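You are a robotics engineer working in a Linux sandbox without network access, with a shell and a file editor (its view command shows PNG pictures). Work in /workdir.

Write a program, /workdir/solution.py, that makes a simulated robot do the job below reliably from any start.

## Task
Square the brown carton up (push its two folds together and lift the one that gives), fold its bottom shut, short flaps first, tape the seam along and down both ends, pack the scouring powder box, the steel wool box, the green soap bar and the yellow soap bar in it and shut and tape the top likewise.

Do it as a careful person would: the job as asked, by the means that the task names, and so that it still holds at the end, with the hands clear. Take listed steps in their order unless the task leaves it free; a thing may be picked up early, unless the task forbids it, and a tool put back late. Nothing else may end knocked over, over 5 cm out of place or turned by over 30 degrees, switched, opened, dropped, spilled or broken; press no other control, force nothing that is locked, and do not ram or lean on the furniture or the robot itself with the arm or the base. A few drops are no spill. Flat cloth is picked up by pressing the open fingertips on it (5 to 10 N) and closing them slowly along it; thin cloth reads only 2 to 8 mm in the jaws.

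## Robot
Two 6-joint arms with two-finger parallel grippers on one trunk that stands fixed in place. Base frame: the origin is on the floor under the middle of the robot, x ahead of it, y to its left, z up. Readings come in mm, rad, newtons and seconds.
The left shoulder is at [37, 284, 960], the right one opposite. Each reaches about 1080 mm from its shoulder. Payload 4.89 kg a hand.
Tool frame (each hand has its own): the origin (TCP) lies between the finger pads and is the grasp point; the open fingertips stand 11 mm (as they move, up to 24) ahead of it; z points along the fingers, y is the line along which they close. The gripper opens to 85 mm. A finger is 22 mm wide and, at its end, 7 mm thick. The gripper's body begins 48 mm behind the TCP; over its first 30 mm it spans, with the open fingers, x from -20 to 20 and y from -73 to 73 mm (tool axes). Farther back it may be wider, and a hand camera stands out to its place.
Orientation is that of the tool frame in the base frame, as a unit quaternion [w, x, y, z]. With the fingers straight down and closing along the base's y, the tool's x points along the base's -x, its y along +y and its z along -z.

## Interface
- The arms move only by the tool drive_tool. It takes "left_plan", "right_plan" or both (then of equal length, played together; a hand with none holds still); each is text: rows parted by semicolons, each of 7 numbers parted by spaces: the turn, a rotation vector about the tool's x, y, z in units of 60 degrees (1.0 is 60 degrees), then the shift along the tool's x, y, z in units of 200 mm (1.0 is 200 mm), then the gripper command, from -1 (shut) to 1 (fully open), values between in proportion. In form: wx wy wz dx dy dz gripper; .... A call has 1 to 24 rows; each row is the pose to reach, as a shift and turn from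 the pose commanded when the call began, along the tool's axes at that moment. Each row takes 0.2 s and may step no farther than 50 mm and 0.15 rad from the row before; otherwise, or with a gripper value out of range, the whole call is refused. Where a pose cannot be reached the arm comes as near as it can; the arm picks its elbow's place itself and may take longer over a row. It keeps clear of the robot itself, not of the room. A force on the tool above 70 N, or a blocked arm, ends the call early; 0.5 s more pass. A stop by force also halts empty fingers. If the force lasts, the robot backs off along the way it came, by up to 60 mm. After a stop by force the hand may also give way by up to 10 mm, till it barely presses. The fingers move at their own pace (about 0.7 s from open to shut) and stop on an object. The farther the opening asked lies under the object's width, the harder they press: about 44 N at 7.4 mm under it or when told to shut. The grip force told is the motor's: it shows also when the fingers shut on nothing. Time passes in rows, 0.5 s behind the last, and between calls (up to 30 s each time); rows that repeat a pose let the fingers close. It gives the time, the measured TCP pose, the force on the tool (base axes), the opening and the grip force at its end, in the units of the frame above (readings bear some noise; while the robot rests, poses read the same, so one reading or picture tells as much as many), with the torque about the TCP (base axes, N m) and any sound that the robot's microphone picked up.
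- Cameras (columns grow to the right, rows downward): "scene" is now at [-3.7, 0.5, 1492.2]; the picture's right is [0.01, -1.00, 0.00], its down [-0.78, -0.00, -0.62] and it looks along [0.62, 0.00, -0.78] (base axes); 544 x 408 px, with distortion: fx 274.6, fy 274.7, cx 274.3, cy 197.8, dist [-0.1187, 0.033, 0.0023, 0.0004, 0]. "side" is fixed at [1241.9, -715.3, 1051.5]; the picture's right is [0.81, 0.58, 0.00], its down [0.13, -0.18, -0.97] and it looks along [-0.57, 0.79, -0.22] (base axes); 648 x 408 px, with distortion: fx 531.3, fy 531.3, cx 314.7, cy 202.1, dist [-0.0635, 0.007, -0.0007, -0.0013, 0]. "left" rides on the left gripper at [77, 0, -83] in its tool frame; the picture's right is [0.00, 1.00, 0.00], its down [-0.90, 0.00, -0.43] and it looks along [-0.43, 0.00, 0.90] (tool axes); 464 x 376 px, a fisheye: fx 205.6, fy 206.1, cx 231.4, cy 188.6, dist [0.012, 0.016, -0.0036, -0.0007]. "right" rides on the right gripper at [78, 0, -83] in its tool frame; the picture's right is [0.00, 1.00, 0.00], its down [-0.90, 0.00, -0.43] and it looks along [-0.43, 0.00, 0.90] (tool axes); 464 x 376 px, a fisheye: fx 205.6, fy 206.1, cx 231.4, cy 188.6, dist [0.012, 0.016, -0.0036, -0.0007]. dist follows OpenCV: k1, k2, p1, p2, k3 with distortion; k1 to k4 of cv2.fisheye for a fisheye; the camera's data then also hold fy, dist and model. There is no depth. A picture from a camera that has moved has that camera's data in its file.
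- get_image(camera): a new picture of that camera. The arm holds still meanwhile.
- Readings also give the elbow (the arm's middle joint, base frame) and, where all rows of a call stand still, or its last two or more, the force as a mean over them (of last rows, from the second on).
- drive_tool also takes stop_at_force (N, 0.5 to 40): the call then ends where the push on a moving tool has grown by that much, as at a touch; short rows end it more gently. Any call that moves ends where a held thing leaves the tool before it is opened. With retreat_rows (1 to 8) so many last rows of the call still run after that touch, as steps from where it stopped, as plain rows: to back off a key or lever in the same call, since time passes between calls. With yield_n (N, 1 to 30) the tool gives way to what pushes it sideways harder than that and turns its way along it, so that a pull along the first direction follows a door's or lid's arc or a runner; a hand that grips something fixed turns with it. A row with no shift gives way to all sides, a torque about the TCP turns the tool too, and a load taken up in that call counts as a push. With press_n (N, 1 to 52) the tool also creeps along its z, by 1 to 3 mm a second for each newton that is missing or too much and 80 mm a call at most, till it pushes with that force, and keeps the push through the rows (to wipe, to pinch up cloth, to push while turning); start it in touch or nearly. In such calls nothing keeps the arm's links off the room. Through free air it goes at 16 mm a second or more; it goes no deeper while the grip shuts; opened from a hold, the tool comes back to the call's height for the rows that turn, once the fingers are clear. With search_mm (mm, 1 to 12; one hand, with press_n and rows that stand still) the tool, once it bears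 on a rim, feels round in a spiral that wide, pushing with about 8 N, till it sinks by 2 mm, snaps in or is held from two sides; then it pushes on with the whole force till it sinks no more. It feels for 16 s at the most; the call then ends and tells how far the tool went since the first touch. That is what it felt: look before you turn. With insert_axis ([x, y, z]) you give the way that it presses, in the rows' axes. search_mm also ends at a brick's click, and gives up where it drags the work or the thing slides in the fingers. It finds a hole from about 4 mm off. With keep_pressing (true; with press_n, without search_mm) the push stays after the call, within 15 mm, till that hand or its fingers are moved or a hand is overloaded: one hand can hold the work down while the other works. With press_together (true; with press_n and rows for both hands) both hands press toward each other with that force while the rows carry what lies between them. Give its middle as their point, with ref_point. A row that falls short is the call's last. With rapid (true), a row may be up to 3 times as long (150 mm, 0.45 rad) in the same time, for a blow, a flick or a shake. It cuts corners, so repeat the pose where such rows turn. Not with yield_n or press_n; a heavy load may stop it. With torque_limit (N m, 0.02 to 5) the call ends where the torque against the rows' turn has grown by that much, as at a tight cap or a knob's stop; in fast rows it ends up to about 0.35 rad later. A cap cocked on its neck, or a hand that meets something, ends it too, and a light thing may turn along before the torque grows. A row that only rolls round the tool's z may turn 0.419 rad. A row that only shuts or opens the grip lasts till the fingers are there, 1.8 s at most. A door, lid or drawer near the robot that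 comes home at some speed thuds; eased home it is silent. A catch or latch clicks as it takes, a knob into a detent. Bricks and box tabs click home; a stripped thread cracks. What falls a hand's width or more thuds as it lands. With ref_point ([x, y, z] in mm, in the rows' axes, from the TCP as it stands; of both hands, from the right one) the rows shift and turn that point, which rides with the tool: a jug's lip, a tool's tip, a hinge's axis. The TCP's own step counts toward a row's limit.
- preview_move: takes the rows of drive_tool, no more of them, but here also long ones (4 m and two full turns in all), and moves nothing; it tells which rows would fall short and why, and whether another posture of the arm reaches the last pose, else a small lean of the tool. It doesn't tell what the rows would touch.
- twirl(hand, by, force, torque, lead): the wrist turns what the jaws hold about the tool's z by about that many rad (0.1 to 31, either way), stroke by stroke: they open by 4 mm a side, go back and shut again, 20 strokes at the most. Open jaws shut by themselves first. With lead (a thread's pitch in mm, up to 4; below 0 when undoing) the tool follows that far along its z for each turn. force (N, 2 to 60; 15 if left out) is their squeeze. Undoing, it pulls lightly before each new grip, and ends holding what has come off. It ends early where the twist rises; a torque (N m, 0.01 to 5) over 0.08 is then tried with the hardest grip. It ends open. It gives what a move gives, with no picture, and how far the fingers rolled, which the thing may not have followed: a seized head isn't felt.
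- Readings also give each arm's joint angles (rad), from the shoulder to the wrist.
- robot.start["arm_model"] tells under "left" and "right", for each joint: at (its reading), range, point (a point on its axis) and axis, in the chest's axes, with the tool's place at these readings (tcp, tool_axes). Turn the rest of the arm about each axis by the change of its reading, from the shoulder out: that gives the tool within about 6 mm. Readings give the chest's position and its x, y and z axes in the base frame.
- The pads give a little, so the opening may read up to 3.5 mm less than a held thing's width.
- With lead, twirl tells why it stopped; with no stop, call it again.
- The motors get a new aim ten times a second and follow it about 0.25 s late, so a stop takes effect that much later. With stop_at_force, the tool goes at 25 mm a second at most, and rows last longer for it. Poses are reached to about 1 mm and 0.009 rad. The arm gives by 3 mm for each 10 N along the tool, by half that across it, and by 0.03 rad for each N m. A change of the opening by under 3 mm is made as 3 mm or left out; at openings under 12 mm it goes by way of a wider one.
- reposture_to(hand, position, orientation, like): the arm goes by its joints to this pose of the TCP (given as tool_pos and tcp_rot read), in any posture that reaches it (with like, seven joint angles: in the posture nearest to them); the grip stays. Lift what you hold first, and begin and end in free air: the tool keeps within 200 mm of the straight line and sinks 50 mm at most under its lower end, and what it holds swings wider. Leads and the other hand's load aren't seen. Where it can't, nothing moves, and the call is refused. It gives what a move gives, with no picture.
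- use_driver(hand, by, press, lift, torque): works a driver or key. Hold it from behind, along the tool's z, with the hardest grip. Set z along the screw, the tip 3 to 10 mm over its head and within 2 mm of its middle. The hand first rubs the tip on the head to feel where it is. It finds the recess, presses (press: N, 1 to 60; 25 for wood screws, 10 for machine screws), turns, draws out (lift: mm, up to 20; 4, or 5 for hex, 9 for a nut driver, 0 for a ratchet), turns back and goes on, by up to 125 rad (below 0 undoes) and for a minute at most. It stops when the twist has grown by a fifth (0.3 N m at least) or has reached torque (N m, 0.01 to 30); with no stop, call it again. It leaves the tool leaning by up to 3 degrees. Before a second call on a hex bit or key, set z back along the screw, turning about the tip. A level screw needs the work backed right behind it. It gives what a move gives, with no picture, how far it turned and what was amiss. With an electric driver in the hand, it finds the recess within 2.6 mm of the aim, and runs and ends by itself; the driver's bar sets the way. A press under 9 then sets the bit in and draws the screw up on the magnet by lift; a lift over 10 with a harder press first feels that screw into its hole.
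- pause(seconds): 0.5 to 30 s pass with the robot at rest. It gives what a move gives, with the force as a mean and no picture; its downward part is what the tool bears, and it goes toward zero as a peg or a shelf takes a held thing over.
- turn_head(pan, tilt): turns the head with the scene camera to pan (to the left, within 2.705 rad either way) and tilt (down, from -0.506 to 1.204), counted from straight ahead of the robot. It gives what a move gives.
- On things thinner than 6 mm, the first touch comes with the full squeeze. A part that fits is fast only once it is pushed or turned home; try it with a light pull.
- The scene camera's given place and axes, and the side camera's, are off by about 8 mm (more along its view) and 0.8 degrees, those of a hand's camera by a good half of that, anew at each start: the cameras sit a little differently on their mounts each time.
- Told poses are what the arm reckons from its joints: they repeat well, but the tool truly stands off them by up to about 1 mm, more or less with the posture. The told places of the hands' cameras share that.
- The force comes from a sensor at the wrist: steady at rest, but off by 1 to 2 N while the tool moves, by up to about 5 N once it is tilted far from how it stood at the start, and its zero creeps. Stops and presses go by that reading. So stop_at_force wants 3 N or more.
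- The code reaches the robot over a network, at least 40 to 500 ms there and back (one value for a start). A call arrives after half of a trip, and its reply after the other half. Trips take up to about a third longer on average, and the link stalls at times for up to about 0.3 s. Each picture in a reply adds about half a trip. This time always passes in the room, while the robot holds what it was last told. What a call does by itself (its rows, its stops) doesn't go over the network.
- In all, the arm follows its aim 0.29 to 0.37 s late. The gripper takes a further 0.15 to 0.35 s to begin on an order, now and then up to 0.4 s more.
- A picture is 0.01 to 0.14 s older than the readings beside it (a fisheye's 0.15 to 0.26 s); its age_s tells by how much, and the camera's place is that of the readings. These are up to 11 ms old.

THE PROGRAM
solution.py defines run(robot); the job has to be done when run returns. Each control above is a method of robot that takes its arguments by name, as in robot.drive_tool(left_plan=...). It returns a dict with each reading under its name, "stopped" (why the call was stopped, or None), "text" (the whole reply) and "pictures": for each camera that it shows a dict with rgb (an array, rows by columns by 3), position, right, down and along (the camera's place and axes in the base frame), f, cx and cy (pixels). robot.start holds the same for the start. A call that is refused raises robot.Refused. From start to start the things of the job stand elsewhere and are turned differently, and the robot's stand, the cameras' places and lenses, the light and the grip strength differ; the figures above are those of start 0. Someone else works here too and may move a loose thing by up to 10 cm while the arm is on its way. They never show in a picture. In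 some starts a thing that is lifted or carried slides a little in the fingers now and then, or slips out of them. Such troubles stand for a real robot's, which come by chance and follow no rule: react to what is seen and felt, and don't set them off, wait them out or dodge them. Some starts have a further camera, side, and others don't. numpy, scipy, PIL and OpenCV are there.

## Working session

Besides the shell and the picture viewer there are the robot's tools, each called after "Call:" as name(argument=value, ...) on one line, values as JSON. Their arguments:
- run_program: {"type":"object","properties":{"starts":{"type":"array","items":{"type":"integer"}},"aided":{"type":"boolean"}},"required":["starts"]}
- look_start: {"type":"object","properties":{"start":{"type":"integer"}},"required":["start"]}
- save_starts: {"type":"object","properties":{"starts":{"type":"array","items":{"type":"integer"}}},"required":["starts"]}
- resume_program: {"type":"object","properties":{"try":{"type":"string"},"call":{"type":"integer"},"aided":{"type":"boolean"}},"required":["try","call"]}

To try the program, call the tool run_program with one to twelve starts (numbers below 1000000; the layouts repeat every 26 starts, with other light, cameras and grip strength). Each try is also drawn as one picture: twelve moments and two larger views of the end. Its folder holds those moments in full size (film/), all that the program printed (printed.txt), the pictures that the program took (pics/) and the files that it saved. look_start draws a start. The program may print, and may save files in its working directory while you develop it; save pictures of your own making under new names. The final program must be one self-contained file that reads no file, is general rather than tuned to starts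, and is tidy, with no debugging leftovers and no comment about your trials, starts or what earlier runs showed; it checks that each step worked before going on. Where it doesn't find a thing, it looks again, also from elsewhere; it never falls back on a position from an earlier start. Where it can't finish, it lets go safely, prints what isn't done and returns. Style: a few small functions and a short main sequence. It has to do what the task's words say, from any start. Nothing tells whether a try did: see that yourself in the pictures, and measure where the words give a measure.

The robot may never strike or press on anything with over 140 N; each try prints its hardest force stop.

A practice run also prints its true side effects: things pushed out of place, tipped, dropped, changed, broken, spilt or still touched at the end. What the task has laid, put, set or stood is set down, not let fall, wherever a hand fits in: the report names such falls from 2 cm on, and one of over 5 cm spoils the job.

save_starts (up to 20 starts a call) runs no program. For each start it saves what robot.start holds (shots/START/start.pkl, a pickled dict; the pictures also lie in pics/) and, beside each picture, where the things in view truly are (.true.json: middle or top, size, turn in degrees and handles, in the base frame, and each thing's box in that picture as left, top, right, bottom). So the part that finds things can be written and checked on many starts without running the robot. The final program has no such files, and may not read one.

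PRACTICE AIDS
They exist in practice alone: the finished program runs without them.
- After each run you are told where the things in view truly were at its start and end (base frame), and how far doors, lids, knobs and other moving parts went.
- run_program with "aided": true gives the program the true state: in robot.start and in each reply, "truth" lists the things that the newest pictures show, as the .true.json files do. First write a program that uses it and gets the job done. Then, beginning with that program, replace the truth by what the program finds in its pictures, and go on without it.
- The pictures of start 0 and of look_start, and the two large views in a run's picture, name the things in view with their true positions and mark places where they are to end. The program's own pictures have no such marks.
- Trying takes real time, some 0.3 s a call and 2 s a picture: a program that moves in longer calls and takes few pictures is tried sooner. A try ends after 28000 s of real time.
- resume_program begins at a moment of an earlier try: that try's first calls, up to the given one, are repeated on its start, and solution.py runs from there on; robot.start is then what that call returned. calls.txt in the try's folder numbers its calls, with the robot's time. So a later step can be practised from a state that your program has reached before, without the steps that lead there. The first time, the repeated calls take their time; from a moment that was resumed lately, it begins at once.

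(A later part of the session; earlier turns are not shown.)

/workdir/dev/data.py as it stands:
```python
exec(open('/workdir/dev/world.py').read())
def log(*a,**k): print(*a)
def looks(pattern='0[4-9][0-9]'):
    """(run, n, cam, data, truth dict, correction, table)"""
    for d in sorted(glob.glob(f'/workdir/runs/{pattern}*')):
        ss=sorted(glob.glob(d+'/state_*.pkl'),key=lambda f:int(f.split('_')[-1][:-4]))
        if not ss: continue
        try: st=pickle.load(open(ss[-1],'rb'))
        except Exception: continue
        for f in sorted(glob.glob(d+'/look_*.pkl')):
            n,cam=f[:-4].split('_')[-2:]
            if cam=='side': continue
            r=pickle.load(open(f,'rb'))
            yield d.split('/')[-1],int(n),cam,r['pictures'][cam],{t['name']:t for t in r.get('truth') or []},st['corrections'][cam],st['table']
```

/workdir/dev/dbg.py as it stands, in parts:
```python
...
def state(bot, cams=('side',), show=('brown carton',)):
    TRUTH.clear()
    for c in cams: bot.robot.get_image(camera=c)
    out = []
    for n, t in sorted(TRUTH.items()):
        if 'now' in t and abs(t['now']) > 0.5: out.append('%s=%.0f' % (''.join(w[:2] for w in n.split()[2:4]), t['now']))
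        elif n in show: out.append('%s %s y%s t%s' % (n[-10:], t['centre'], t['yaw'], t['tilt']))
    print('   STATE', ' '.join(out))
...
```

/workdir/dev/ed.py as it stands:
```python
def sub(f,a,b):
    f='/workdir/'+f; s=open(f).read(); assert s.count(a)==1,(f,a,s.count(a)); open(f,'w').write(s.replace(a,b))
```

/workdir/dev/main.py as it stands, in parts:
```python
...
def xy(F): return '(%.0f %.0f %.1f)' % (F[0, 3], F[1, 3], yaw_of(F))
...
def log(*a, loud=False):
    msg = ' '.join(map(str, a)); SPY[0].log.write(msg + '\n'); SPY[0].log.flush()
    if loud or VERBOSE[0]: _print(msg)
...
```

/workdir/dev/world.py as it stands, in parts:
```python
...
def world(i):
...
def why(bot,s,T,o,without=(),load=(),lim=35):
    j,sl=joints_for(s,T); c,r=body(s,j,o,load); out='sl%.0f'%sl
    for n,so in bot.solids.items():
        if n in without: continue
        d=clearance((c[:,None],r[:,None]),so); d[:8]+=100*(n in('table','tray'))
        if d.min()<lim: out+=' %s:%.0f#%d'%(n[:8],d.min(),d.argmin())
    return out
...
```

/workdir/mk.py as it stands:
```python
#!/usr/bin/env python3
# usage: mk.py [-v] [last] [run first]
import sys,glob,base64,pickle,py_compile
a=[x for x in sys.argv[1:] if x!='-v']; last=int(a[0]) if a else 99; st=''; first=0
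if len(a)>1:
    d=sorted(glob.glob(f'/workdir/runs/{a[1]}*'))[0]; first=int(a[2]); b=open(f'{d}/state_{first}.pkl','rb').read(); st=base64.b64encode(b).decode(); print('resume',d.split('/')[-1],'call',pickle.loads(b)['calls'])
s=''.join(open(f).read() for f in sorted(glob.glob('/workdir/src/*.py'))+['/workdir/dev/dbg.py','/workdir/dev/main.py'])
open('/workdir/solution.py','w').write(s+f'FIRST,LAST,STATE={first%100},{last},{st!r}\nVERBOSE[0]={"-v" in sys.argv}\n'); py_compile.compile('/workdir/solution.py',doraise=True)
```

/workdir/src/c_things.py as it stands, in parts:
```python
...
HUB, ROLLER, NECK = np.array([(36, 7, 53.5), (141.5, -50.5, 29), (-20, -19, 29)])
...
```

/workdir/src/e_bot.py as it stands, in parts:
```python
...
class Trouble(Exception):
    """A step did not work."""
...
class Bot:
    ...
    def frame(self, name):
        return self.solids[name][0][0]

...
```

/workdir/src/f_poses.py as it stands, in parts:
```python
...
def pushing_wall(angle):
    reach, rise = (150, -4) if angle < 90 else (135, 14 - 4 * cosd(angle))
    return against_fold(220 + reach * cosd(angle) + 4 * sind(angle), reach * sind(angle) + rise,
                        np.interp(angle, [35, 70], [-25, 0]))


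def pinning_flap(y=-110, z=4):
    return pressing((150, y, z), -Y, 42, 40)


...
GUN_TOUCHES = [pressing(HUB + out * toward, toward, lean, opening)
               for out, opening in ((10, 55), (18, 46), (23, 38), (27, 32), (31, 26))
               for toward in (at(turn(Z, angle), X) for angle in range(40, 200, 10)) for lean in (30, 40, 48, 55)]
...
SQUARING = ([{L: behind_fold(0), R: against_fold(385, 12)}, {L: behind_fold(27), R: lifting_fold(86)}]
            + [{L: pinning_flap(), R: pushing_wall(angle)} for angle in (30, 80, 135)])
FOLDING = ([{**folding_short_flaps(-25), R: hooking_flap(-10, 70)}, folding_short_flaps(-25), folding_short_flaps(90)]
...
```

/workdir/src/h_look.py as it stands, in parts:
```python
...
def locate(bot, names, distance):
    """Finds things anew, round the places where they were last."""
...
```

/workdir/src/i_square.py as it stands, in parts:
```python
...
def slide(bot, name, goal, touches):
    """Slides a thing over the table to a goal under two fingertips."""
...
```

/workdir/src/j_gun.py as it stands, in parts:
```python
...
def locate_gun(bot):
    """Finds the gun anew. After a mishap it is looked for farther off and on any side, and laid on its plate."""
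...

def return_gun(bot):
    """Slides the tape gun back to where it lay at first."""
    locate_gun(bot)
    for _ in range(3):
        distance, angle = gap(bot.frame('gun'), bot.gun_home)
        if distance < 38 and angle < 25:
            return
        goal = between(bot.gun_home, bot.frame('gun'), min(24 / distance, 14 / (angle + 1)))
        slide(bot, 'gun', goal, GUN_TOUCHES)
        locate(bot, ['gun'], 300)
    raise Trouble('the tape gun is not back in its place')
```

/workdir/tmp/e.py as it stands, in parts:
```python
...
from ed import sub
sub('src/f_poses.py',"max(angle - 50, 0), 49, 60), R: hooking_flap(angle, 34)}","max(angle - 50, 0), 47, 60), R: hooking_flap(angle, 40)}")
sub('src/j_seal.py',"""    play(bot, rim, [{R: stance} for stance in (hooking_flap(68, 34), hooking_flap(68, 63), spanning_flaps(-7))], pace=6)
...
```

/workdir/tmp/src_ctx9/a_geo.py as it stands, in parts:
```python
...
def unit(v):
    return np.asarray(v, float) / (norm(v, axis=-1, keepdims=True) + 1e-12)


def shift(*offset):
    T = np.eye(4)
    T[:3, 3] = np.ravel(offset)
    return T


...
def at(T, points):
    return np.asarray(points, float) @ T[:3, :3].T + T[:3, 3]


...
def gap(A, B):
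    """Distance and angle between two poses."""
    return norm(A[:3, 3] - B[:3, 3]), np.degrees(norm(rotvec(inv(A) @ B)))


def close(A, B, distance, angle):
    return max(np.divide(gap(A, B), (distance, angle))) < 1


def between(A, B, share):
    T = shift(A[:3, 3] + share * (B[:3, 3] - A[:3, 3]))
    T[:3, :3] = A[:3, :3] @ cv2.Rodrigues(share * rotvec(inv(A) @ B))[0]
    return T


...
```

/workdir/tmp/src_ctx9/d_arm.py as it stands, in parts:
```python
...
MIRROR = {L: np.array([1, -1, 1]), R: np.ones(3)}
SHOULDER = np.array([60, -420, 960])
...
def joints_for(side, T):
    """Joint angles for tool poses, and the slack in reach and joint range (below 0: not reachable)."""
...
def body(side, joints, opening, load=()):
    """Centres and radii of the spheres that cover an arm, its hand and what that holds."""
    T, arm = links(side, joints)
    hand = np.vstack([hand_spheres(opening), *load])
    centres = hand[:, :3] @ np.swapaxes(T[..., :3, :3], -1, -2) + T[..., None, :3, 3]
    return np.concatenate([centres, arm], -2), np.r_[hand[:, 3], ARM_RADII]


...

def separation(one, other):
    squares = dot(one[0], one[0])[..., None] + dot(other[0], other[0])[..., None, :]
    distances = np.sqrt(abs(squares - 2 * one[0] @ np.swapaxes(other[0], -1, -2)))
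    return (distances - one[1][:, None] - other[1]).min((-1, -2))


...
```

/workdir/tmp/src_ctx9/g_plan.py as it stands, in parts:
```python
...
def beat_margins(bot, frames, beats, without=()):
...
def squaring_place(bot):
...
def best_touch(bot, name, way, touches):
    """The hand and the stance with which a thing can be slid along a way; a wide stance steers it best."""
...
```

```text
truly, at the start (base frame, mm): scouring powder box middle [941.0, 172.0, 761.0], turned -91.0 degrees; brown carton inside top [788.0, -155.0, 817.0], turned -94.0 degrees; steel wool box middle [941.0, 72.0, 760.0], turned -87.0 degrees; green soap bar middle [817.0, 172.0, 757.0], turned -88.0 degrees; yellow soap bar middle [817.0, 72.0, 757.0], turned -93.0 degrees; brown carton back bottom flap middle [733.0, -301.0, 749.0], turned to 0.0 degrees (shut 90.0, open 0.0); brown carton front bottom flap middle [744.0, -152.0, 740.0], turned to 0.0 degrees (shut 90.0, open 0.0); brown carton left bottom flap middle [750.0, -117.0, 746.0], turned to 0.0 degrees (shut 90.0, open 0.0); brown carton right bottom flap middle [734.0, -337.0, 742.0], turned to -0.0 degrees (shut 90.0, open 0.0); brown carton back wall middle [822.0, -308.0, 749.0], turned to 178.0 degrees (shut 90.0, open 0.0); brown carton left wall middle [835.0, -123.0, 746.0], turned to 2.0 degrees (shut 90.0, open 0.0); brown carton right wall middle [819.0, -343.0, 742.0], turned to 2.0 degrees (shut 90.0, open 0.0); brown carton back top flap middle [910.0, -314.0, 749.0], turned to 0.0 degrees (shut 90.0, open 0.0); brown carton front top flap middle [921.0, -164.0, 740.0], turned to 0.0 degrees (shut 90.0, open 0.0); brown carton left top flap middle [919.0, -129.0, 746.0], turned to 0.0 degrees (shut 90.0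, open 0.0); brown carton right top flap middle [904.0, -349.0, 742.0], turned to -0.0 degrees (shut 90.0, open 0.0)
truly, at the end (base frame, mm): brown carton middle [719.0, -208.0, 790.0], turned 155.0 degrees; scouring powder box middle [792.0, -156.0, 764.0], turned -115.0 degrees; brown carton inside top [751.0, -138.0, 746.0], turned 155.0 degrees; steel wool box middle [702.0, -114.0, 763.0], turned 71.0 degrees; green soap bar middle [790.0, -155.0, 798.0], turned -116.0 degrees; yellow soap bar middle [704.0, -116.0, 796.0], turned 65.0 degrees; brown carton front top flap middle [735.0, -173.0, 841.0], turned to 90.2 degrees (shut 90.0, open 0.0)
truly, parts that move: brown carton back bottom flap turns from 90 (shut) to 0 (open) degrees: 0 at the start, -0.3 to 90.4 on the way, 90 at the end; brown carton front bottom flap turns from 90 (shut) to 0 (open) degrees: 0 at the start, 0 to 90.3 on the way, 90 at the end; brown carton left bottom flap turns from 90 (shut) to 0 (open) degrees: 0 at the start, 0 to 98.9 on the way, 89.7 at the end; brown carton right bottom flap turns from 90 (shut) to 0 (open) degrees: -0 at the start, -2.3 to 91.6 on the way, 89.7 at the end; brown carton back wall turns from 90 (shut) to 0 (open) degrees: 178 at the start, 45 to 178 on the way, 90.8 at the end; brown carton left wall turns from 90 (shut) to 0 (open) degrees: 2 at the start, 2 to 135 on the way, 89.2 at the end; brown carton right wall turns from 90 (shut) to 0 (open) degrees: 2 at the start, 2 to 135 on the way, 89.2 at the end; brown carton back top flap turns from 90 (shut) to 0 (open) degrees: 0 at the start, -1.9 to 90.4 on the way, 90.3 at the end
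ALL DONE t=986

start 102: the program ran to its end; ended at 1117 s after 432 calls; force stops 0; side effects: none; picture: runs/069_start102/film.png
truly, at the start (base frame, mm): brown carton middle [781.0, -89.0, 733.0], turned -54.0 degrees; scouring powder box middle [589.0, 147.0, 755.0], turned -38.0 degrees; brown carton inside top [745.0, -115.0, 810.0], turned -54.0 degrees; steel wool box middle [669.0, 87.0, 754.0], turned -34.0 degrees; green soap bar middle [514.0, 48.0, 751.0], turned -35.0 degrees; yellow soap bar middle [594.0, -12.0, 751.0], turned -40.0 degrees; brown carton back bottom flap middle [797.0, -262.0, 742.0], turned to 0.0 degrees (shut 90.0, open 0.0); brown carton right bottom flap middle [821.0, -288.0, 736.0], turned to -0.0 degrees (shut 90.0, open 0.0); blue tray middle [591.0, 68.0, 738.0], turned -37.0 degrees; brown carton front bottom flap middle [710.0, -141.0, 733.0], turned to 0.0 degrees (shut 90.0, open 0.0); brown carton back wall middle [869.0, -210.0, 742.0], turned to 178.0 degrees (shut 90.0, open 0.0); brown carton right wall middle [890.0, -239.0, 736.0], turned to 2.0 degrees (shut 90.0, open 0.0); brown carton left bottom flap middle [692.0, -110.0, 740.0], turned to 0.0 degrees (shut 90.0, open 0.0); checked towel middle [861.0, 322.0, 757.0], its own corners [[816.0, 410.0, 732.0], [861.0, 309.0, 732.0], [914.0, 225.0, 732.0], [893.0, 405.0, 732.0]], 23% lying open; brown carton left wall middle [761.0, -60.0, 740.0], turned to 2.0 degrees (shut 90.0, open 0.0); brown carton back top flap middle [941.0, -158.0, 742.0], turned to 0.0 degrees (shut 90.0, open 0.0)
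truly, at the end (base frame, mm): brown carton middle [713.0, -232.0, 784.0], turned 155.0 degrees; scouring powder box middle [784.0, -180.0, 758.0], turned -115.0 degrees; brown carton inside top [745.0, -162.0, 739.0], turned 155.0 degrees; steel wool box middle [692.0, -140.0, 757.0], turned 66.0 degrees; green soap bar middle [790.0, -184.0, 792.0], turned -114.0 degrees; yellow soap bar middle [697.0, -142.0, 790.0], turned 66.0 degrees; brown carton front top flap middle [729.0, -197.0, 834.0], turned to 90.2 degrees (shut 90.0, open 0.0); brown carton right top flap middle [677.0, -130.0, 831.0], turned to 89.9 degrees (shut 90.0, open 0.0)
truly, parts that move: brown carton back bottom flap turns from 90 (shut) to 0 (open) degrees: 0 at the start, -0.1 to 90.4 on the way, 90 at the end; brown carton right bottom flap turns from 90 (shut) to 0 (open) degrees: -0 at the start, -0.1 to 92.7 on the way, 89.7 at the end; brown carton front bottom flap turns from 90 (shut) to 0 (open) degrees: 0 at the start, 0 to 90.3 on the way, 90 at the end; brown carton back wall turns from 90 (shut) to 0 (open) degrees: 178 at the start, 45 to 178 on the way, 91.4 at the end; brown carton right wall turns from 90 (shut) to 0 (open) degrees: 2 at the start, 2 to 135 on the way, 88.6 at the end; brown carton left bottom flap turns from 90 (shut) to 0 (open) degrees: 0 at the start, 0 to 98.4 on the way, 89.7 at the end; brown carton left wall turns from 90 (shut) to 0 (open) degrees: 2 at the start, 2 to 135 on the way, 88.6 at the end; brown carton back top flap turns from 90 (shut) to 0 (open) degrees: 0 at the start, -1.2 to 90.4 on the way, 90.3 at the end
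ALL DONE t=1117
```

```bash
cd /workdir; sed -n '/STEP 1/,/RETRY/p' runs/069_start78/log.txt | grep -v "look [lr]" | cut -c1-330 | grep -v "^#[23][0-9] " ; echo; sed -n '/STEP 20/,/#477/p' runs/069_start84/log.txt | grep -v "look [lr]" | cut -c1-150; grep "find gun" runs/069_start84/log.txt | head -8; grep -B12 RETRY runs/069_start99/log.txt | cut -c1-150
```

```text
STEP 1 lay the flat carton ready call 14 t=35
#15 t=39 | l9 [ 724   13 1048] F[-0.3 -0.6 -0.3] w84.8  
   find flat carton 0.55 (624 33 -20.2) 
#17 t=46 | l12 [ 439  330 1089] F[-0.2 -0.7 -0.2] w84.8  
#18 t=51 | r24 [830 -43 783] F[-0.5 -0.3 -0.9] w85.2  
#19 t=53 | r1 [830 -44 768] F[-0.1 -0.1  1. ] w85.2 touch 
   find flat carton 0.62 (633 102 -47.1) 
   find flat carton 0.63 (649 112 -53.4) 
STEP 2 draw the tape gun nearer call 31 t=74
   find gun 0.76 (1047 26 61.5) 
#40 t=99 | l4 [936  30 936] F[-0.6 -0.9 -0.7] w84.8  
   find gun 0.82 (1025 -79 57.3) 
STEP 3 square the carton up call 41 t=99
#42 t=102 | l7 [ 694    5 1047] F[ 0.5 -0.2 -0.3] w84.8  
   find flat carton 0.52 (654 112 -53.7) 
#44 t=107 | l7 [640 130 788] F[ 0.1 -0.5  0. ] w40.5  
#45 t=113 | r18 [ 889 -208  790] F[-0.8 -0.5 -0.1] w40.5  
#46 t=115 | l1 [640 131 767] F[0.3 0.1 1.3] w40.5 | r1 [ 888 -207  769] F[-0.4 -0.1 -0.1] w40.5  
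#47 t=116 | l1 [645 124 767] F[-1.2  1.5  2.3] w40.5  
#48 t=118 | r1 [ 877 -192  769] F[ 0.1 -0.4 -0.1] w40.5 touch 
#49 t=122 | l- [640 131 767] F[-18.   22.    6.6] w40.5 | r15 [ 870 -183  782] F[ 20.4 -27.2   2.1] w40.5  
#50 t=126 | l17 [640 130 770] F[-1.   0.1 -1.7] w40.5 | r17 [792 -76 911] F[ 1.7 -0.4  2.5] w40.5  
#51 t=128 | r7 [ 877 -192  855] F[ 0.1  0.3 -0.2] w40.5  
#52 t=130 | l2 [624 152 823] F[ 0.2 -1.2 -0.4] w40.5 | r2 [ 871 -182  914] F[-0.4  0.6  0. ] w40.5  
#53 t=134 | l9 [ 696    8 1121] F[-0.5 -0.2 -0.2] w85.2  
#55 t=138 | r14 [ 610 -116 1077] F[-0.4  1.   0. ] w85.2  
   carton 0.69 [764. -30. 786.] corner 29.4 None e None 
#57 t=144 | r8 [ 472 -419 1092] F[-0.4  0.3  0.5] w85.2  
#58 t=149 | l11 [ 608 -113  793] F[-0.9  0.   0.2] w40.5  
#59 t=154 | r18 [ 893 -224  849] F[-1.2 -0.6 -0.5] w40.0   right hand out of reach, : row 17 (row 17: the arm would meet the other arm; short by 10.0 mm and 0.017 rad)
   RETRY 59 a pose is out of reach

STEP 20 slide the tape gun back call 449 t=1152
#450 t=1153 | r1 [ 983 -105  948] F[ 0.5 -0.4 -0.4] w85.2  
   find gun 0.73 (1042 -126 54.1) 
#452 t=1158 | r18 [ 469 -416 1092] F[ 0.1 -0.4 -0.1] w85.2  
#453 t=1166 | l24 [1018  -65  829] F[ 0.9  1.  -0.6] w25.6  
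#454 t=1168 | l1 [1018  -64  815] F[1.4 1.3 0.4] w25.6 touch 
#455 t=1169 | l1 [1018  -64  815] F[-1.6  3.1  6.6] w25.9  
#456 t=1172 | l9 [1058   35  811] F[0.1 1.4 1. ] w25.9  
#457 t=1172 | l1 [1058   36  830] F[ 0.8  2.3 -0.6] w25.6  
#458 t=1174 | l4 [994  95 930] F[ 1.6  1.7 -0.9] w85.2  
   find gun 0.76 (1055 -52 17.9) 
   RETRY 459 there is no free way for the left arm
#460 t=1176 | r3 [ 469 -416 1092] F[-0.1  0.6 -0.2] w85.2  
#461 t=1177 | r1 [ 458 -423 1114] F[-0.6  0.4 -1. ] w85.2  
#462 t=1178 | r1 [ 458 -423 1114] F[-0.7  0.5 -1.1] w85.2  
#463 t=1184 | r19 [993 -78 930] F[ 0.4  0.7 -0.2] w85.2  
#465 t=1186 | r3 [ 974 -162  965] F[-0.9  1.3 -1.1] w85.2  
#467 t=1187 | r2 [ 950 -120  970] F[-0.1 -0.6  0.2] w85.2  
   find_fallen_gun 3.00 [1058.  -58.  768.] [19.  0.  0.] [None, None, None]
#469 t=1194 | r2 [996 -81 930] F[-0.2  0.   0.5] w85.2  
#471 t=1196 | r3 [ 976 -166  965] F[-0.5  0.4 -1.2] w85.2  
#473 t=1197 | r2 [ 952 -124  970] F[ 0.   0.2 -0.2] w85.2  
   find_fallen_gun 3.02 [1058.  -58.  768.] [18.  0.  0.] [None, None, None]
#475 t=1204 | l2 [954  36 964] F[ 1.   1.9 -0.2] w85.2  
   find gun 0.73 (1058 -57 17.9) 
#477 t=1209 | l17 [ 442  331 1091] F[ 1.3  0.9 -0.4] w85.2  
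   find gun 0.80 (1078 16 82.9) 
   find gun 0.80 (1082 18 82.7) 
   find gun 0.84 (1114 8 79.7) 
   find gun 0.63 (1095 19 83.2) 
   find gun 0.73 (1031 -104 59.4) 
   find gun 0.64 (1042 -129 53.3) 
   find gun 0.63 (1042 -129 52.9) 
   find gun 0.71 (1043 -130 53.5) 
   carton 0.79 [ 722. -124.  795.] corner 88.5 None e None 
#281 t=772 | l6 [465  48 971] F[ 0.3 -0.5  0.1] w85.2  
#282 look left
   find steel wool box 0.78 (491 24 81.8) 
   best_grasp right x6 lean-20
#283 t=779 | l9 [ 440  330 1090] F[ 0.6 -1.4  0.5] w85.2  
#284 t=783 | r17 [492  31 847] F[ 0.7  0.  -1.9] w75.2  
#285 look right
   find steel wool box 0.70 (489 26 80.6) 
   best_grasp right x6 lean-20
#286 t=785 | r1 [489  33 822] F[ 0.7 -0.3 -1.3] w75.2  
#287 t=788 | r2 [490  33 792] F[ 1.1 -0.9 -0.2] w75.2 touch 
   RETRY 287 a hand met something where it should move freely
```

```bash
cd /workdir && grep -A24 RETRY runs/069_start99/log.txt | grep -v "look [lr]" | cut -c1-150; cat > tmp/t9.py <<'E'
exec(open('/workdir/dev/data.py').read())
np.set_printoptions(precision=0,suppress=True,linewidth=200)
for d in sorted(glob.glob('/workdir/runs/06[249]*')):
    run=d.split('/')[-1]; bot=state(run,3); F=bot.frame('flat carton')
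    def sep(l,r):
        a=body(L,joints_for(L,F@l[0])[0],40); b=body(R,joints_for(R,F@r)[0],40)
        D=norm(a[0][:,None]-b[0][None],axis=-1)-a[1][:,None]-b[1]; return '%.0f(%d,%d)'%(D.min(),*np.unravel_index(D.argmin(),D.shape))
    print(run,int(run.split('t')[-1])%26,xy(F),sep(pinning_flap(-160,25),shift(25*X)@pushing_wall(30)[0]),np.ravel(beat_margins(bot,F[None],SQUARING,['flat carton'])))
E
python3 tmp/t9.py; grep -l "other arm" runs/0[56]*/log.txt; grep -h "other arm" runs/0[56]*/log.txt | sed 's/.*out of reach//' | cut -c1-200 | sort | uniq -c | sort -rn | head
```

```text
   RETRY 287 a hand met something where it should move freely
#288 t=789 | l3 [ 440  330 1090] F[ 0.6 -1.   0.4] w85.2  
#289 t=790 | l1 [ 429  338 1112] F[ 0.4 -1.3  0. ] w85.2  
#290 t=791 | l1 [ 429  338 1111] F[ 0.1 -1.   0.2] w85.2  
#291 t=793 | r3 [490  33 792] F[-0.1 -1.1 -2. ] w84.4  
#292 t=794 | r1 [491  42 815] F[ 0.5 -1.  -3.1] w84.4  
#293 t=795 | r4 [491  41 972] F[ 0.8 -1.2 -2.5] w84.4  
#294 t=799 | r16 [ 469 -420 1090] F[ 0.4  0.  -1.2] w84.4  
#295 t=805 | l13 [ 699  -45 1127] F[-0.1 -0.2 -0.1] w85.2  
#297 t=808 | r7 [ 605 -175 1111] F[ 1.2 -0.7 -1.2] w84.4  
   carton 0.80 [ 722. -123.  795.] corner 89.3 None e None 
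#299 t=812 | l7 [464  50 971] F[ 0.4 -0.4  0.1] w85.2  
   find steel wool box 0.88 (413 50 81.4) 
   best_grasp right x6 lean-20
#301 t=818 | l9 [ 440  330 1090] F[ 0.2 -0.9  0.8] w85.2  
#302 t=822 | r17 [413  55 847] F[ 0.2 -0.5 -1.5] w75.2  
   find steel wool box 0.75 (416 51 80.6) 
   best_grasp right x6 lean-20
#304 t=824 | r1 [416  56 822] F[ 0.5 -1.  -1.9] w75.2  
#305 t=827 | r2 [417  56 777] F[ 0.2 -1.8 -1.6] w75.2  
#306 t=828 | r3 [417  57 778] F[ 0.  -1.5 -1.3] w54.8g5  
062_start20 20 ( 831  -49 -106) 236(9,8) [ 21.  65. 274.   8.  81. 153.  17.  96. 194.  17. 104. 140.  17.  85.  85.]
062_start21 21 ( 680  -42  -91) 159(15,21) [ 43. 118. 274.  26.  96. 153.   7. 125. 194.   7. 111. 140.   7.  96.  85.]
062_start22 22 ( 717  -75  -95) 162(15,21) [ 32.  69. 274.  23.  97. 153.  12. 111. 194.  12. 112. 140.  12.  98.  85.]
062_start23 23 ( 639  122  -61) 105(15,20) [ 58.  58. 274.  38.  62. 153.  10.  89. 164.  10.  77. 140.  10.  63.  85.]
062_start24 24 ( 809  -67 -114) 236(9,8) [ 24.  88. 274.  29.  88. 153.   9. 118. 194.   9. 109. 140.   9.  90.  85.]
062_start25 25 ( 832  -69 -107) 236(9,8) [ 12.  65. 274.   4.  84. 153.  12.  93. 194.  12. 106. 140.  12.  88.  85.]
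062_start36 10 ( 695  -48  -89) 144(15,21) [ 40.  29. 274.  15.  95. 153.  19.  51. 194.  19. 110. 140.  19.  96.  85.]
062_start44 18 ( 824  -57 -114) 236(9,8) [ 21.  63. 274.   5.  84. 153.  22.  94. 194.  22. 106. 140.  22.  87.  85.]
062_start45 19 ( 808  -23 -102) 236(9,8) [ 37.  53. 274.   8.  79. 153.  22.  65. 194.  22. 102. 140.  22.  82.  85.]
064_start53 1 ( 845  -61 -109) 236(9,8) [  6. 103. 274.  22.  82. 153.   3. 121. 194.   3. 104. 140.   3.  85.  85.]
064_start58 6 ( 718  103  -70) 136(15,20) [ 57.  50. 274.  34.  55. 153.   8.  81. 192.   8.  78. 140.   8.  58.  85.]
064_start61 9 ( 803  -73 -109) 236(9,8) [ 24.  65. 274.   4.  88. 153.  17.  91. 194.  17. 109. 140.  17.  90.  85.]
064_start62 10 ( 690  -46  -89) 144(15,21) [ 41.  32. 274.  15.  95. 153.  20.  51. 194.  20. 110. 140.  20.  96.  85.]
064_start63 11 ( 693  137  -63) 92(15,19) [ 48.  53. 274.  29.  46. 153.   9.  57. 143.   9.  66. 140.   9.  49.  85.]
064_start68 16 ( 759  -76 -118) 236(9,8) [ 26. 108. 274.  37.  96. 153.  10. 114. 194.  10. 116. 140.  10.  97.  85.]
064_start70 18 ( 825  -57 -113) 236(9,8) [ 21.  62. 274.   4.  84. 153.  20.  92. 194.  20. 106. 140.  20.  86.  85.]
064_start71 19 ( 808  -11 -103) 236(9,8) [ 37.  55. 274.   9.  77. 153.  20.  68. 194.  20. 100. 140.  20.  80.  85.]
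064_start72 20 ( 834  -47 -107) 236(9,8) [ 20.  65. 274.   9.  81. 153.  17.  96. 194.  17. 104. 140.  17.  84.  85.]
064_start73 21 ( 685  -43  -90) 156(15,21) [ 43. 117. 274.  27.  96. 153.   8. 125. 194.   8. 110. 140.   8.  96.  85.]
064_start75 23 ( 635   88  -62) 97(15,21) [ 62.  82. 274.  36.  71. 153.  10.  99. 159.  10.  84. 140.  10.  72.  85.]
064_start77 25 ( 832  -72 -108) 236(9,8) [ 11.  65. 274.   4.  85. 153.  11.  94. 194.  11. 106. 140.  11.  88.  85.]
069_start102 24 ( 811  -61 -115) 236(9,8) [ 25. 102. 274.  27.  86. 153.   8. 121. 194.   8. 108. 140.   8.  88.  85.]
069_start78 0 ( 649  112  -53) 17(15,19) [ 40.  30. 274.  37.  56. 153.   8.  33.  82.   8.  69. 140.   8.  58.  85.]
069_start79 1 ( 841  -68 -108) 236(9,8) [  6. 101. 274.  24.  83. 153.   3. 121. 194.   3. 105. 140.   3.  87.  85.]
069_start81 3 ( 823  -47 -114) 236(9,8) [ 25.  64. 274.   6.  83. 153.  24.  88. 194.  24. 106. 140.  24.  85.  85.]
069_start84 6 ( 708  118  -65) 105(15,19) [ 47.  43. 274.  28.  50. 153.   8.  64. 155.   8.  71. 140.   8.  53.  85.]
069_start87 9 ( 804  -74 -110) 236(9,8) [ 23.  65. 274.   3.  89. 153.  18.  93. 194.  18. 109. 140.  18.  91.  85.]
069_start88 10 ( 690  -43  -89) 153(15,21) [ 40.  37. 274.  17.  94. 153.  19.  51. 194.  19. 109. 140.  19.  95.  85.]
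069_start89 11 ( 714  145  -67) 117(15,19) [ 57.  63. 274.  34.  43. 153.  10.  67. 165.  10.  65. 140.  10.  47.  85.]
069_start93 15 ( 657  191  -56) 50(15,19) [ 52.  51. 274.  30.  34. 153.  11.  32. 108.  11.  51. 140.  11.  37.  85.]
069_start96 18 ( 825  -55 -112) 236(9,8) [ 21.  63. 274.   6.  84. 153.  25.  89. 194.  25. 106. 140.  25.  87.  85.]
069_start97 19 ( 812  -23 -104) 236(9,8) [ 36.  56. 274.   7.  79. 153.  21.  69. 194.  21. 102. 140.  21.  82.  85.]
069_start99 21 ( 676   16  -73) 109(15,21) [ 54.  84. 274.  26.  82. 153.   6. 111. 172.   6.  97. 140.   6.  83.  85.]
runs/069_start78/log.txt
      3 , a: row 1 (row 1: the arm would meet the other arm; short by 25.0 mm and 0.0 rad)
      3 , : row 1 (row 1: the arm would meet the other arm; short by 23.0 mm and 0.0 rad)
      1 , a: row 1 (row 1: the arm would meet the other arm; short by 24.0 mm and 0.0 rad)
      1 , : row 18 (row 18: the arm would meet the other arm; short by 28.0 mm and 0.07 rad)
      1 , : row 17 (row 17: the arm would meet the other arm; short by 5.0 mm and 0.017 rad)
      1 , : row 17 (row 17: the arm would meet the other arm; short by 4.0 mm and 0.017 rad)
      1 , : row 17 (row 17: the arm would meet the other arm; short by 13.0 mm and 0.035 rad)
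      1 , : row 17 (row 17: the arm would meet the other arm; short by 10.0 mm and 0.017 rad)
      1 , : row 1 (row 1: the arm would meet the other arm; short by 25.0 mm and 0.0 rad)
```

```bash
cd /workdir && python3 - <<'E'
exec(open('dev/ed.py').read())
sub('src/d_arm.py','''def separation(one, other):
''','''def separation(one, other):
    """The least distance between the arms, less the berth that the robot gives their thick parts."""
    radii = [radius + 14 * (radius > 44) for _, radius in (one, other)]
''')
sub('src/d_arm.py',"(distances - one[1][:, None] - other[1])","(distances - radii[0][:, None] - radii[1])")
sub('src/f_poses.py',"""[{L: pinning_flap(), R: pushing_wall(angle)} for angle in (30, 80, 135)])""","""[{L: pinning_flap(-160, 25), R: pushing_wall(15)}]
            + [{L: pinning_flap(), R: pushing_wall(angle)} for angle in (30, 80, 135)])""")
E
cat > tmp/t9.py <<'E'
exec(open('/workdir/dev/data.py').read())
np.set_printoptions(precision=0,suppress=True,linewidth=200)
for i in range(26):
    bot,w=world(i); F=squaring_place(bot)
    print(i,xy(F),np.ravel(beat_margins(bot,F[None],SQUARING,['flat carton']))[:12])
E
python3 tmp/t9.py
cat > tmp/t10.py <<'E'
exec(open('/workdir/dev/data.py').read())
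np.set_printoptions(precision=0,suppress=True,linewidth=200)
for d in sorted(glob.glob('/workdir/runs/0[56]*')):
    run=d.split('/')[-1]
    try: bot=state(run,20)
    except Exception: continue
    G,H=bot.frame('gun'),bot.gun_home; di,an=gap(G,H)
    if di<38 and an<25: continue
    hub=at(H,HUB); nearer=unit((SHOULDER*MIRROR[L if hub[1]>0 else R]-hub)*(1,1,0)); out=[]
    for goal in (between(H,G,min(24/di,14/(an+1))),shift(28*nearer)@H):
        way=[between(G,goal,s) for s in np.linspace(0,1,5)]; side,(T,o)=best_touch(bot,'gun',way,GUN_TOUCHES)
        out.append('%s%d [%s | %s]'%(side[0],o,why(bot,side,way[0]@T,o,['gun'],lim=20),why(bot,side,way[-1]@T,o,['gun'],lim=20)))
    print(run,int(run.split('t')[-1])%26,xy(G),xy(H),*out)
E
python3 tmp/t10.py
```

```text
0 ( 674   85  -69) [ 49.  81. 267.  29.  68. 153.  28.  95. 100.   9. 104. 160.]
1 ( 830  -73 -112) [ 11. 108. 274.  24.  86. 153.  25. 120. 235.   4. 123. 194.]
2 ( 685   93  -67) [ 39.  73. 265.  22.  62. 153.  27.  86.  93.   9.  97. 151.]
3 ( 778  -92 -118) [ 21.  93. 274.  33.  95. 153.  29. 105. 235.   9. 117. 194.]
4 ( 698   -3  -81) [ 39. 103. 273.  18.  84. 153.  22. 115. 108.   6. 118. 164.]
5 ( 654   61  -72) [ 34.  95. 267.  17.  78. 153.  29. 107.  92.  10. 109. 152.]
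6 ( 719  100  -70) [ 59.  66. 271.  36.  56. 153.  27.  77. 102.   8.  91. 157.]
7 ( 665   52  -72) [ 41.  91. 266.  23.  79. 153.  28. 104.  89.   9. 110. 149.]
8 ( 653  185  -61) [ 55.  73. 268.  34.  40. 153.  31.  70.  88.  11.  71. 137.]
9 ( 798  -80 -107) [ 22.  64. 274.   8.  90. 153.  36.  58. 214.  16.  89. 194.]
10 ( 768  -64 -110) [ 29.  58. 274.   8.  92. 153.  49.  49. 233.  30.  74. 194.]
11 ( 701  142  -68) [ 56.  79. 274.  33.  48. 153.  30.  87. 113.  10.  90. 165.]
12 ( 654  194  -60) [ 51.  71. 268.  32.  38. 153.  31.  65.  81.  11.  65. 130.]
13 ( 640  124  -57) [ 35.  67. 253.  31.  57. 153.  27.  63.  50.   9.  66. 106.]
14 ( 649  -11  -82) [ 54. 112. 271.  24.  95. 153.  21. 121. 101.   9. 121. 151.]
15 ( 680  204  -67) [ 60.  76. 274.  36.  32. 153.  30.  84. 128.  11.  82. 173.]
16 ( 759  -68 -113) [ 28. 107. 274.  38.  94. 153.  29. 116. 235.   9. 121. 194.]
17 ( 663  140  -61) [ 53.  68. 262.  35.  52. 153.  30.  68.  69.  10.  72. 122.]
18 ( 830  -46 -108) [ 23.  56. 274.   8.  81. 153.  38.  40. 235.  18.  68. 194.]
19 ( 809  -14 -101) [ 38.  59. 274.   9.  77. 153.  38.  49. 222.  19.  74. 194.]
20 ( 827  -63 -108) [ 18.  65. 274.   7.  84. 153.  38.  61. 235.  17.  96. 194.]
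21 ( 680  -11  -81) [ 49. 107. 270.  27.  88. 153.  23. 118. 103.   6. 119. 157.]
22 ( 712  -81  -98) [ 31.  75. 274.  25.  99. 153.  36.  88. 145.  13. 114. 186.]
23 ( 638  111  -61) [ 62.  68. 258.  38.  64. 153.  29.  80.  75.  10.  92. 134.]
24 ( 804  -66 -112) [ 26.  94. 274.  35.  88. 153.  27. 108. 235.   8. 120. 194.]
25 ( 830  -66 -105) [ 15.  64. 274.   8.  84. 153.  31.  58. 220.  10.  89. 194.]Traceback (most recent call last):
  File "/workdir/tmp/t10.py", line 7, in <module>
    G,H=bot.frame('gun'),bot.gun_home; di,an=gap(G,H)
        ~~~~~~~~~^^^^^^^
  File "/workdir/src/e_bot.py", line 120, in frame
    return self.solids[name][0][0]
           ~~~~~~~~~~~^^^^^^
KeyError: 'gun'
```

```bash
cd /workdir && sed -i 's/try: bot=state(run,20)/try: bot=state(run,20); bot.frame("gun")/; s/0\[56\]\*/069*/' tmp/t10.py && python3 tmp/t10.py; for r in runs/069*; do echo $r $(sed -n '/STEP 20/,$p' $r/log.txt | grep "find gun" | head -4 | cut -c17-); done
```

```text
069_start79 1 (1070 -403   24) (1154 -359   38) r55 [sl62 | sl-0] r55 [sl62 | sl5]
069_start84 6 (1042 -126   54) (1114    8   80) l26 [sl-3 carton:16#30 | sl-0] l26 [sl-3 carton:16#30 | sl25]
069_start87 9 ( 925 -548   16) ( 881 -524   16) r55 [sl148 | sl173] r55 [sl141 | sl166]
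069_start89 11 ( 964  -28   69) (1101   85  103) l55 [sl78 carton:16#9 | sl21] l55 [sl50 | sl9]
069_start93 15 ( 952   59   63) (1092  195  111) l55 [sl118 | sl52] l55 [sl82 | sl47]
069_start99 21 ( 971 -149   61) (1097  -61   78) r32 [sl132 carton:12#8 | sl-7] r32 [sl132 carton:12#8 | sl-5]
runs/069_start102 (1056 -319 47.1)
runs/069_start78
runs/069_start79 (1070 -404 23.7) (1130 -372 31.2)
runs/069_start81 (858 -536 2.8)
runs/069_start84 (1042 -126 54.1) (1055 -52 17.9) (1058 -57 17.9) (1057 -59 18.4)
runs/069_start87 (925 -548 15.5) (903 -536 15.9)
runs/069_start88 (824 -512 5.8)
runs/069_start89 (964 -28 68.9) (1071 61 93.5)
runs/069_start93 (952 60 63.4) (1068 161 98.2) (1073 169 100.4)
runs/069_start96 (889 -498 8.5)
runs/069_start97 (912 -485 1.4)
runs/069_start99 (970 -149 60.5) (1082 -74 72.9)
```

```bash
cd /workdir && python3 - <<'E'
s=open('src/j_gun.py').read()
a=s.index('def return_gun')
s=s[:a]+'''def return_gun(bot):
    """Slides the tape gun back to where it lay at first, in stages that let the fingers stand wide apart on it."""
    locate_gun(bot)
    hub = at(bot.gun_home, HUB)
    goal = shift(25 * unit((SHOULDER * MIRROR[L if hub[1] > 0 else R] - hub) * (1, 1, 0))) @ bot.gun_home
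    for _ in range(7):
        now = bot.frame('gun')
        if close(now, bot.gun_home, 38 + 2 * bot.failures, 25):
            return
        stage = max((between(now, goal, share) for share in (1, 0.7, 0.45)),
                    key=lambda frame: best_touch(bot, 'gun', [now, frame], GUN_TOUCHES)[1][1])
        slide(bot, 'gun', stage, GUN_TOUCHES)
        locate(bot, ['gun'], 300)
    raise Trouble('the tape gun is not back in its place')


'''
open('src/j_gun.py','w').write(s)
E
./mk.py 99 069_start84 20
```

```text
resume 069_start84 call 449
```

Call:
resume_program(try="069_start84", call=449)

```text
start 84: the program ran to its end; ended at 1189 s after 18 calls; force stops 0; side effects: none; picture: runs/070_start84/film.png
truly, at the start (base frame, mm): brown carton middle [711.0, -17.0, 740.0], turned -1.0 degrees; scouring powder box middle [423.0, 109.0, 761.0], turned -4.0 degrees; brown carton inside top [710.0, -62.0, 816.0], turned -1.0 degrees; steel wool box middle [523.0, 104.0, 760.0], turned 0.0 degrees; green soap bar middle [417.0, -15.0, 757.0], turned -1.0 degrees; yellow soap bar middle [517.0, -20.0, 757.0], turned -6.0 degrees; carton leaflet middle [904.0, 352.0, 870.0], turned -7.0 degrees; checked towel middle [542.0, 427.0, 763.0], its own corners [[455.0, 474.0, 739.0], [550.0, 416.0, 739.0], [641.0, 377.0, 739.0], [522.0, 514.0, 739.0]], 23% lying open; brown carton left bottom flap middle [674.0, -101.0, 746.0], turned to 0.0 degrees (shut 90.0, open 0.0); brown carton front bottom flap middle [709.0, -106.0, 740.0], turned to 0.0 degrees (shut 90.0, open 0.0); brown carton left top flap middle [678.0, 69.0, 746.0], turned to 0.0 degrees (shut 90.0, open 0.0); brown carton front top flap middle [713.0, 72.0, 740.0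], turned to 0.0 degrees (shut 90.0, open 0.0); brown carton left wall middle [676.0, -16.0, 746.0], turned to 2.0 degrees (shut 90.0, open 0.0); brown carton back top flap middle [863.0, 68.0, 749.0], turned to 0.0 degrees (shut 90.0, open 0.0); brown carton back bottom flap middle [859.0, -109.0, 749.0], turned to 0.0 degrees (shut 90.0, open 0.0); brown carton right top flap middle [898.0, 64.0, 742.0], turned to -0.0 degrees (shut 90.0, open 0.0)
truly, at the end (base frame, mm): brown carton middle [722.0, -120.0, 790.0], turned 153.0 degrees; scouring powder box middle [796.0, -72.0, 764.0], turned -118.0 degrees; brown carton inside top [757.0, -51.0, 746.0], turned 153.0 degrees; steel wool box middle [706.0, -25.0, 763.0], turned -118.0 degrees; green soap bar middle [797.0, -74.0, 798.0], turned 61.0 degrees; yellow soap bar middle [710.0, -25.0, 796.0], turned -118.0 degrees; checked towel middle [542.0, 427.0, 763.0], its own corners [[455.0, 474.0, 739.0], [550.0, 416.0, 739.0], [641.0, 377.0, 739.0], [522.0, 514.0, 739.0]], 23% lying open
truly, parts that move: brown carton left bottom flap turns from 90 (shut) to 0 (open) degrees: 0 at the start, 0 to 98 on the way, 89.7 at the end; brown carton front bottom flap turns from 90 (shut) to 0 (open) degrees: 0 at the start, 0 to 90.3 on the way, 90 at the end; brown carton left top flap turns from 90 (shut) to 0 (open) degrees: 0 at the start, 0 to 91.9 on the way, 90 at the end; brown carton front top flap turns from 90 (shut) to 0 (open) degrees: 0 at the start, 0 to 90.3 on the way, 90.2 at the end; brown carton left wall turns from 90 (shut) to 0 (open) degrees: 2 at the start, 2 to 135 on the way, 88.7 at the end; brown carton back top flap turns from 90 (shut) to 0 (open) degrees: 0 at the start, -0.6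 to 90.4 on the way, 90.3 at the end; brown carton back bottom flap turns from 90 (shut) to 0 (open) degrees: 0 at the start, 0 to 90.4 on the way, 90 at the end; brown carton right top flap turns from 90 (shut) to 0 (open) degrees: -0 at the start, -0 to 98.5 on the way, 90 at the end
ALL DONE t=1189
```

```bash
cd /workdir && grep -v "look [lr]" runs/070_start84/log.txt | cut -c1-120
```

```text
STEP 20 slide the tape gun back call 449 t=1152
#450 t=1153 | r1 [ 983 -105  949] F[0.2 0.3 0.3] w85.2  
   find gun 0.74 (1043 -126 54.1) 
#452 t=1155 | r3 [1028 -100  829] F[-0.3  0.6  0.2] w46.4  
#453 t=1157 | r1 [1028 -100  816] F[-0.4  0.6  1.2] w46.4 touch 
#454 t=1158 | r1 [1028 -100  816] F[-2.  -0.4  6.9] w46.4  
#455 t=1160 | r9 [1044  -41  815] F[-2.7 -1.7  7.3] w46.8  
#456 t=1161 | r1 [1044  -40  830] F[ 0.2 -0.2 -0.8] w46.4  
#457 t=1162 | r3 [968 -52 929] F[-0.1  0.1  0. ] w85.2  
   find gun 0.78 (1062 -66 63.4) 
#459 t=1168 | r19 [ 470 -422 1089] F[-0.6 -0.3  0.1] w85.2  
#460 t=1176 | l22 [1040  -15  826] F[ 0.7  2.5 -0.4] w46.0  
#461 t=1177 | l1 [1040  -15  813] F[1.3 1.5 0. ] w46.0 touch 
#462 t=1178 | l1 [1040  -15  813] F[-1.4  2.4  6.8] w46.0  
#463 t=1181 | l9 [1055   57  811] F[0.4 0.1 4.4] w46.4  
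#464 t=1182 | l1 [1056   59  829] F[ 0.6  2.1 -0.3] w46.0  
#465 t=1183 | l4 [965  47 922] F[ 1.1  2.3 -0.3] w85.2  
   find gun 0.81 (1097 11 73.8) 
STEP 21 clear the hands call 466 t=1183
#467 t=1189 | l19 [ 440  331 1088] F[ 1.2  1.3 -0.3] w85.2  
ALL DONE t=1189
```

```bash
cd /workdir && cat > dev/tapes.sh <<'E'
for r in /workdir/runs/$1*; do echo ${r##*/} $(grep "^   roll\|check_tape\|gun_in_hand" $r/log.txt | sed 's/   roll //; s/ depth /:/; s/rip/r/g; s/snap/S/g; s/   check_tape/>/; s/   gun_in_hand/ || /'); done
E
bash dev/tapes.sh 069; grep -h "^   lower_good\|^   find_good" runs/069*/log.txt | awk '{printf "%s ", $2}'
```

```text
069_start102 || [4. 0.3] rrr:18.0 rrr:2.9 rrrrr:6.2 rrr:7.9 > rrrS || [5.9 0.6] rrr:14.2 rrr:5.9 rrrrr:5.2 rrr:5.5 > rrrS
069_start78
069_start79 || [3. 2.] rrr:20.8 rrr:4.6 rrrrr:5.0 rrr:9.1 > rrrS || [4.2 0.3] rrr:15.2 rrr:5.2 rrrrr:6.0 rrr:6.1 > rrrS
069_start81 || [3.8 0.8] rrr:18.9 rrr:2.8 rrrrr:4.5 rrr:7.5 > rrrS || [6.1 0.6] rrr:18.4 rrr:4.8 rrrrr:7.0 rrr:9.6 > rrrS
069_start84 || [1.3 0.9] rrr:21.0 rrr:3.0 rrrrr:3.2 rrr:7.2 > rrrS || [0.9 1. ] rrr:14.9 rrr:3.9 rrrrr:4.4 rrr:3.5 > rrrS
069_start87 || [7.3 4.5] rrr:22.0 rrr:-1.8 rrrrr:1.7 rrr:7.8 > rrrS || [7. 4.1] rrr:17.0 rrr:-2.2 rrrrr:1.0 rrr:2.2 > rrrS
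069_start88 || [4.2 2.7] rrr:21.4 rrr:0.6 rrrrr:2.0 rr:4.5 > rrS || [6.2 2.5] rrr:16.6 rrr:0.9 rrrrr:2.6 rrr:4.2 > rrrS
069_start89 || [2.4 0.3] rrr:23.7 rrr:0.3 rrrrr:4.8 rrr:6.0 > rrrS || [1.8 1.1] rrr:16.9 rrr:3.4 rrrrr:3.8 rrr:4.5 > rrrS
069_start93 || [4.5 0.1] rrr:25.7 rrr:3.7 rrrrr:7.4 rrr:11.6 > rrrS || [2.3 1.3] rrr:21.5 rrr:-0.4 rrrrrr:3.7 rrr:10.2 > rrrS, rS
069_start96 || [5. 3.4] rrr:17.5 rrr:2.4 rrrrr:4.3 rrr:6.0 > rrrS || [2.9 2.4] rrr:14.9 rrr:2.0 rrrrr:3.8 rrr:2.5 > rrrS
069_start97 || [1.1 1.8] rrr:20.1 rrr:3.6 rrrrr:3.4 rr:4.3 > rrS || [2.4 0.3] rrr:20.4 rrr:4.4 rrrrr:4.0 rrr:7.9 > rrrS
069_start99 || [5.9 0.2] rrr:24.4 rrr:4.0 rrrrrr:6.2 rrr:15.0 > rrrS || [1.3 0.7] rrr:17.5 rrr:0.8 rrrrr:4.6 rrr:6.2 > rrrS
-2.3 0.75 -1.0 0.81 -0.6 0.70 -0.1 0.66 -2.7 0.79 -1.7 0.80 -0.1 0.76 -1.3 0.82 -0.5 0.76 -1.0 0.81 -0.2 0.74 -1.9 0.79 -2.1 0.78 -0.4 0.76 5.4 0.84 -1.1 0.64 0.1 0.77 0.3 0.80 0.0 0.64 -0.5 0.73 -0.3 0.76 -0.6 0.66 -0.6 0.67 -1.0 0.76 -2.2 0.78 0.6 0.81 -0.7 0.79 -0.9 0.75 -2.7 0.80 -0.2 0.84 -0.7 0.83 -0.8 0.85 -0.9 0.77 4.9 0.92 -0.9 0.67 -0.8 0.76 -0.5 0.77 4.2 0.75 -1.1 0.69 -0.4 0.70 -5.3 0.80 -1.3 0.80 -1.2 0.83 -0.5 0.70 
```

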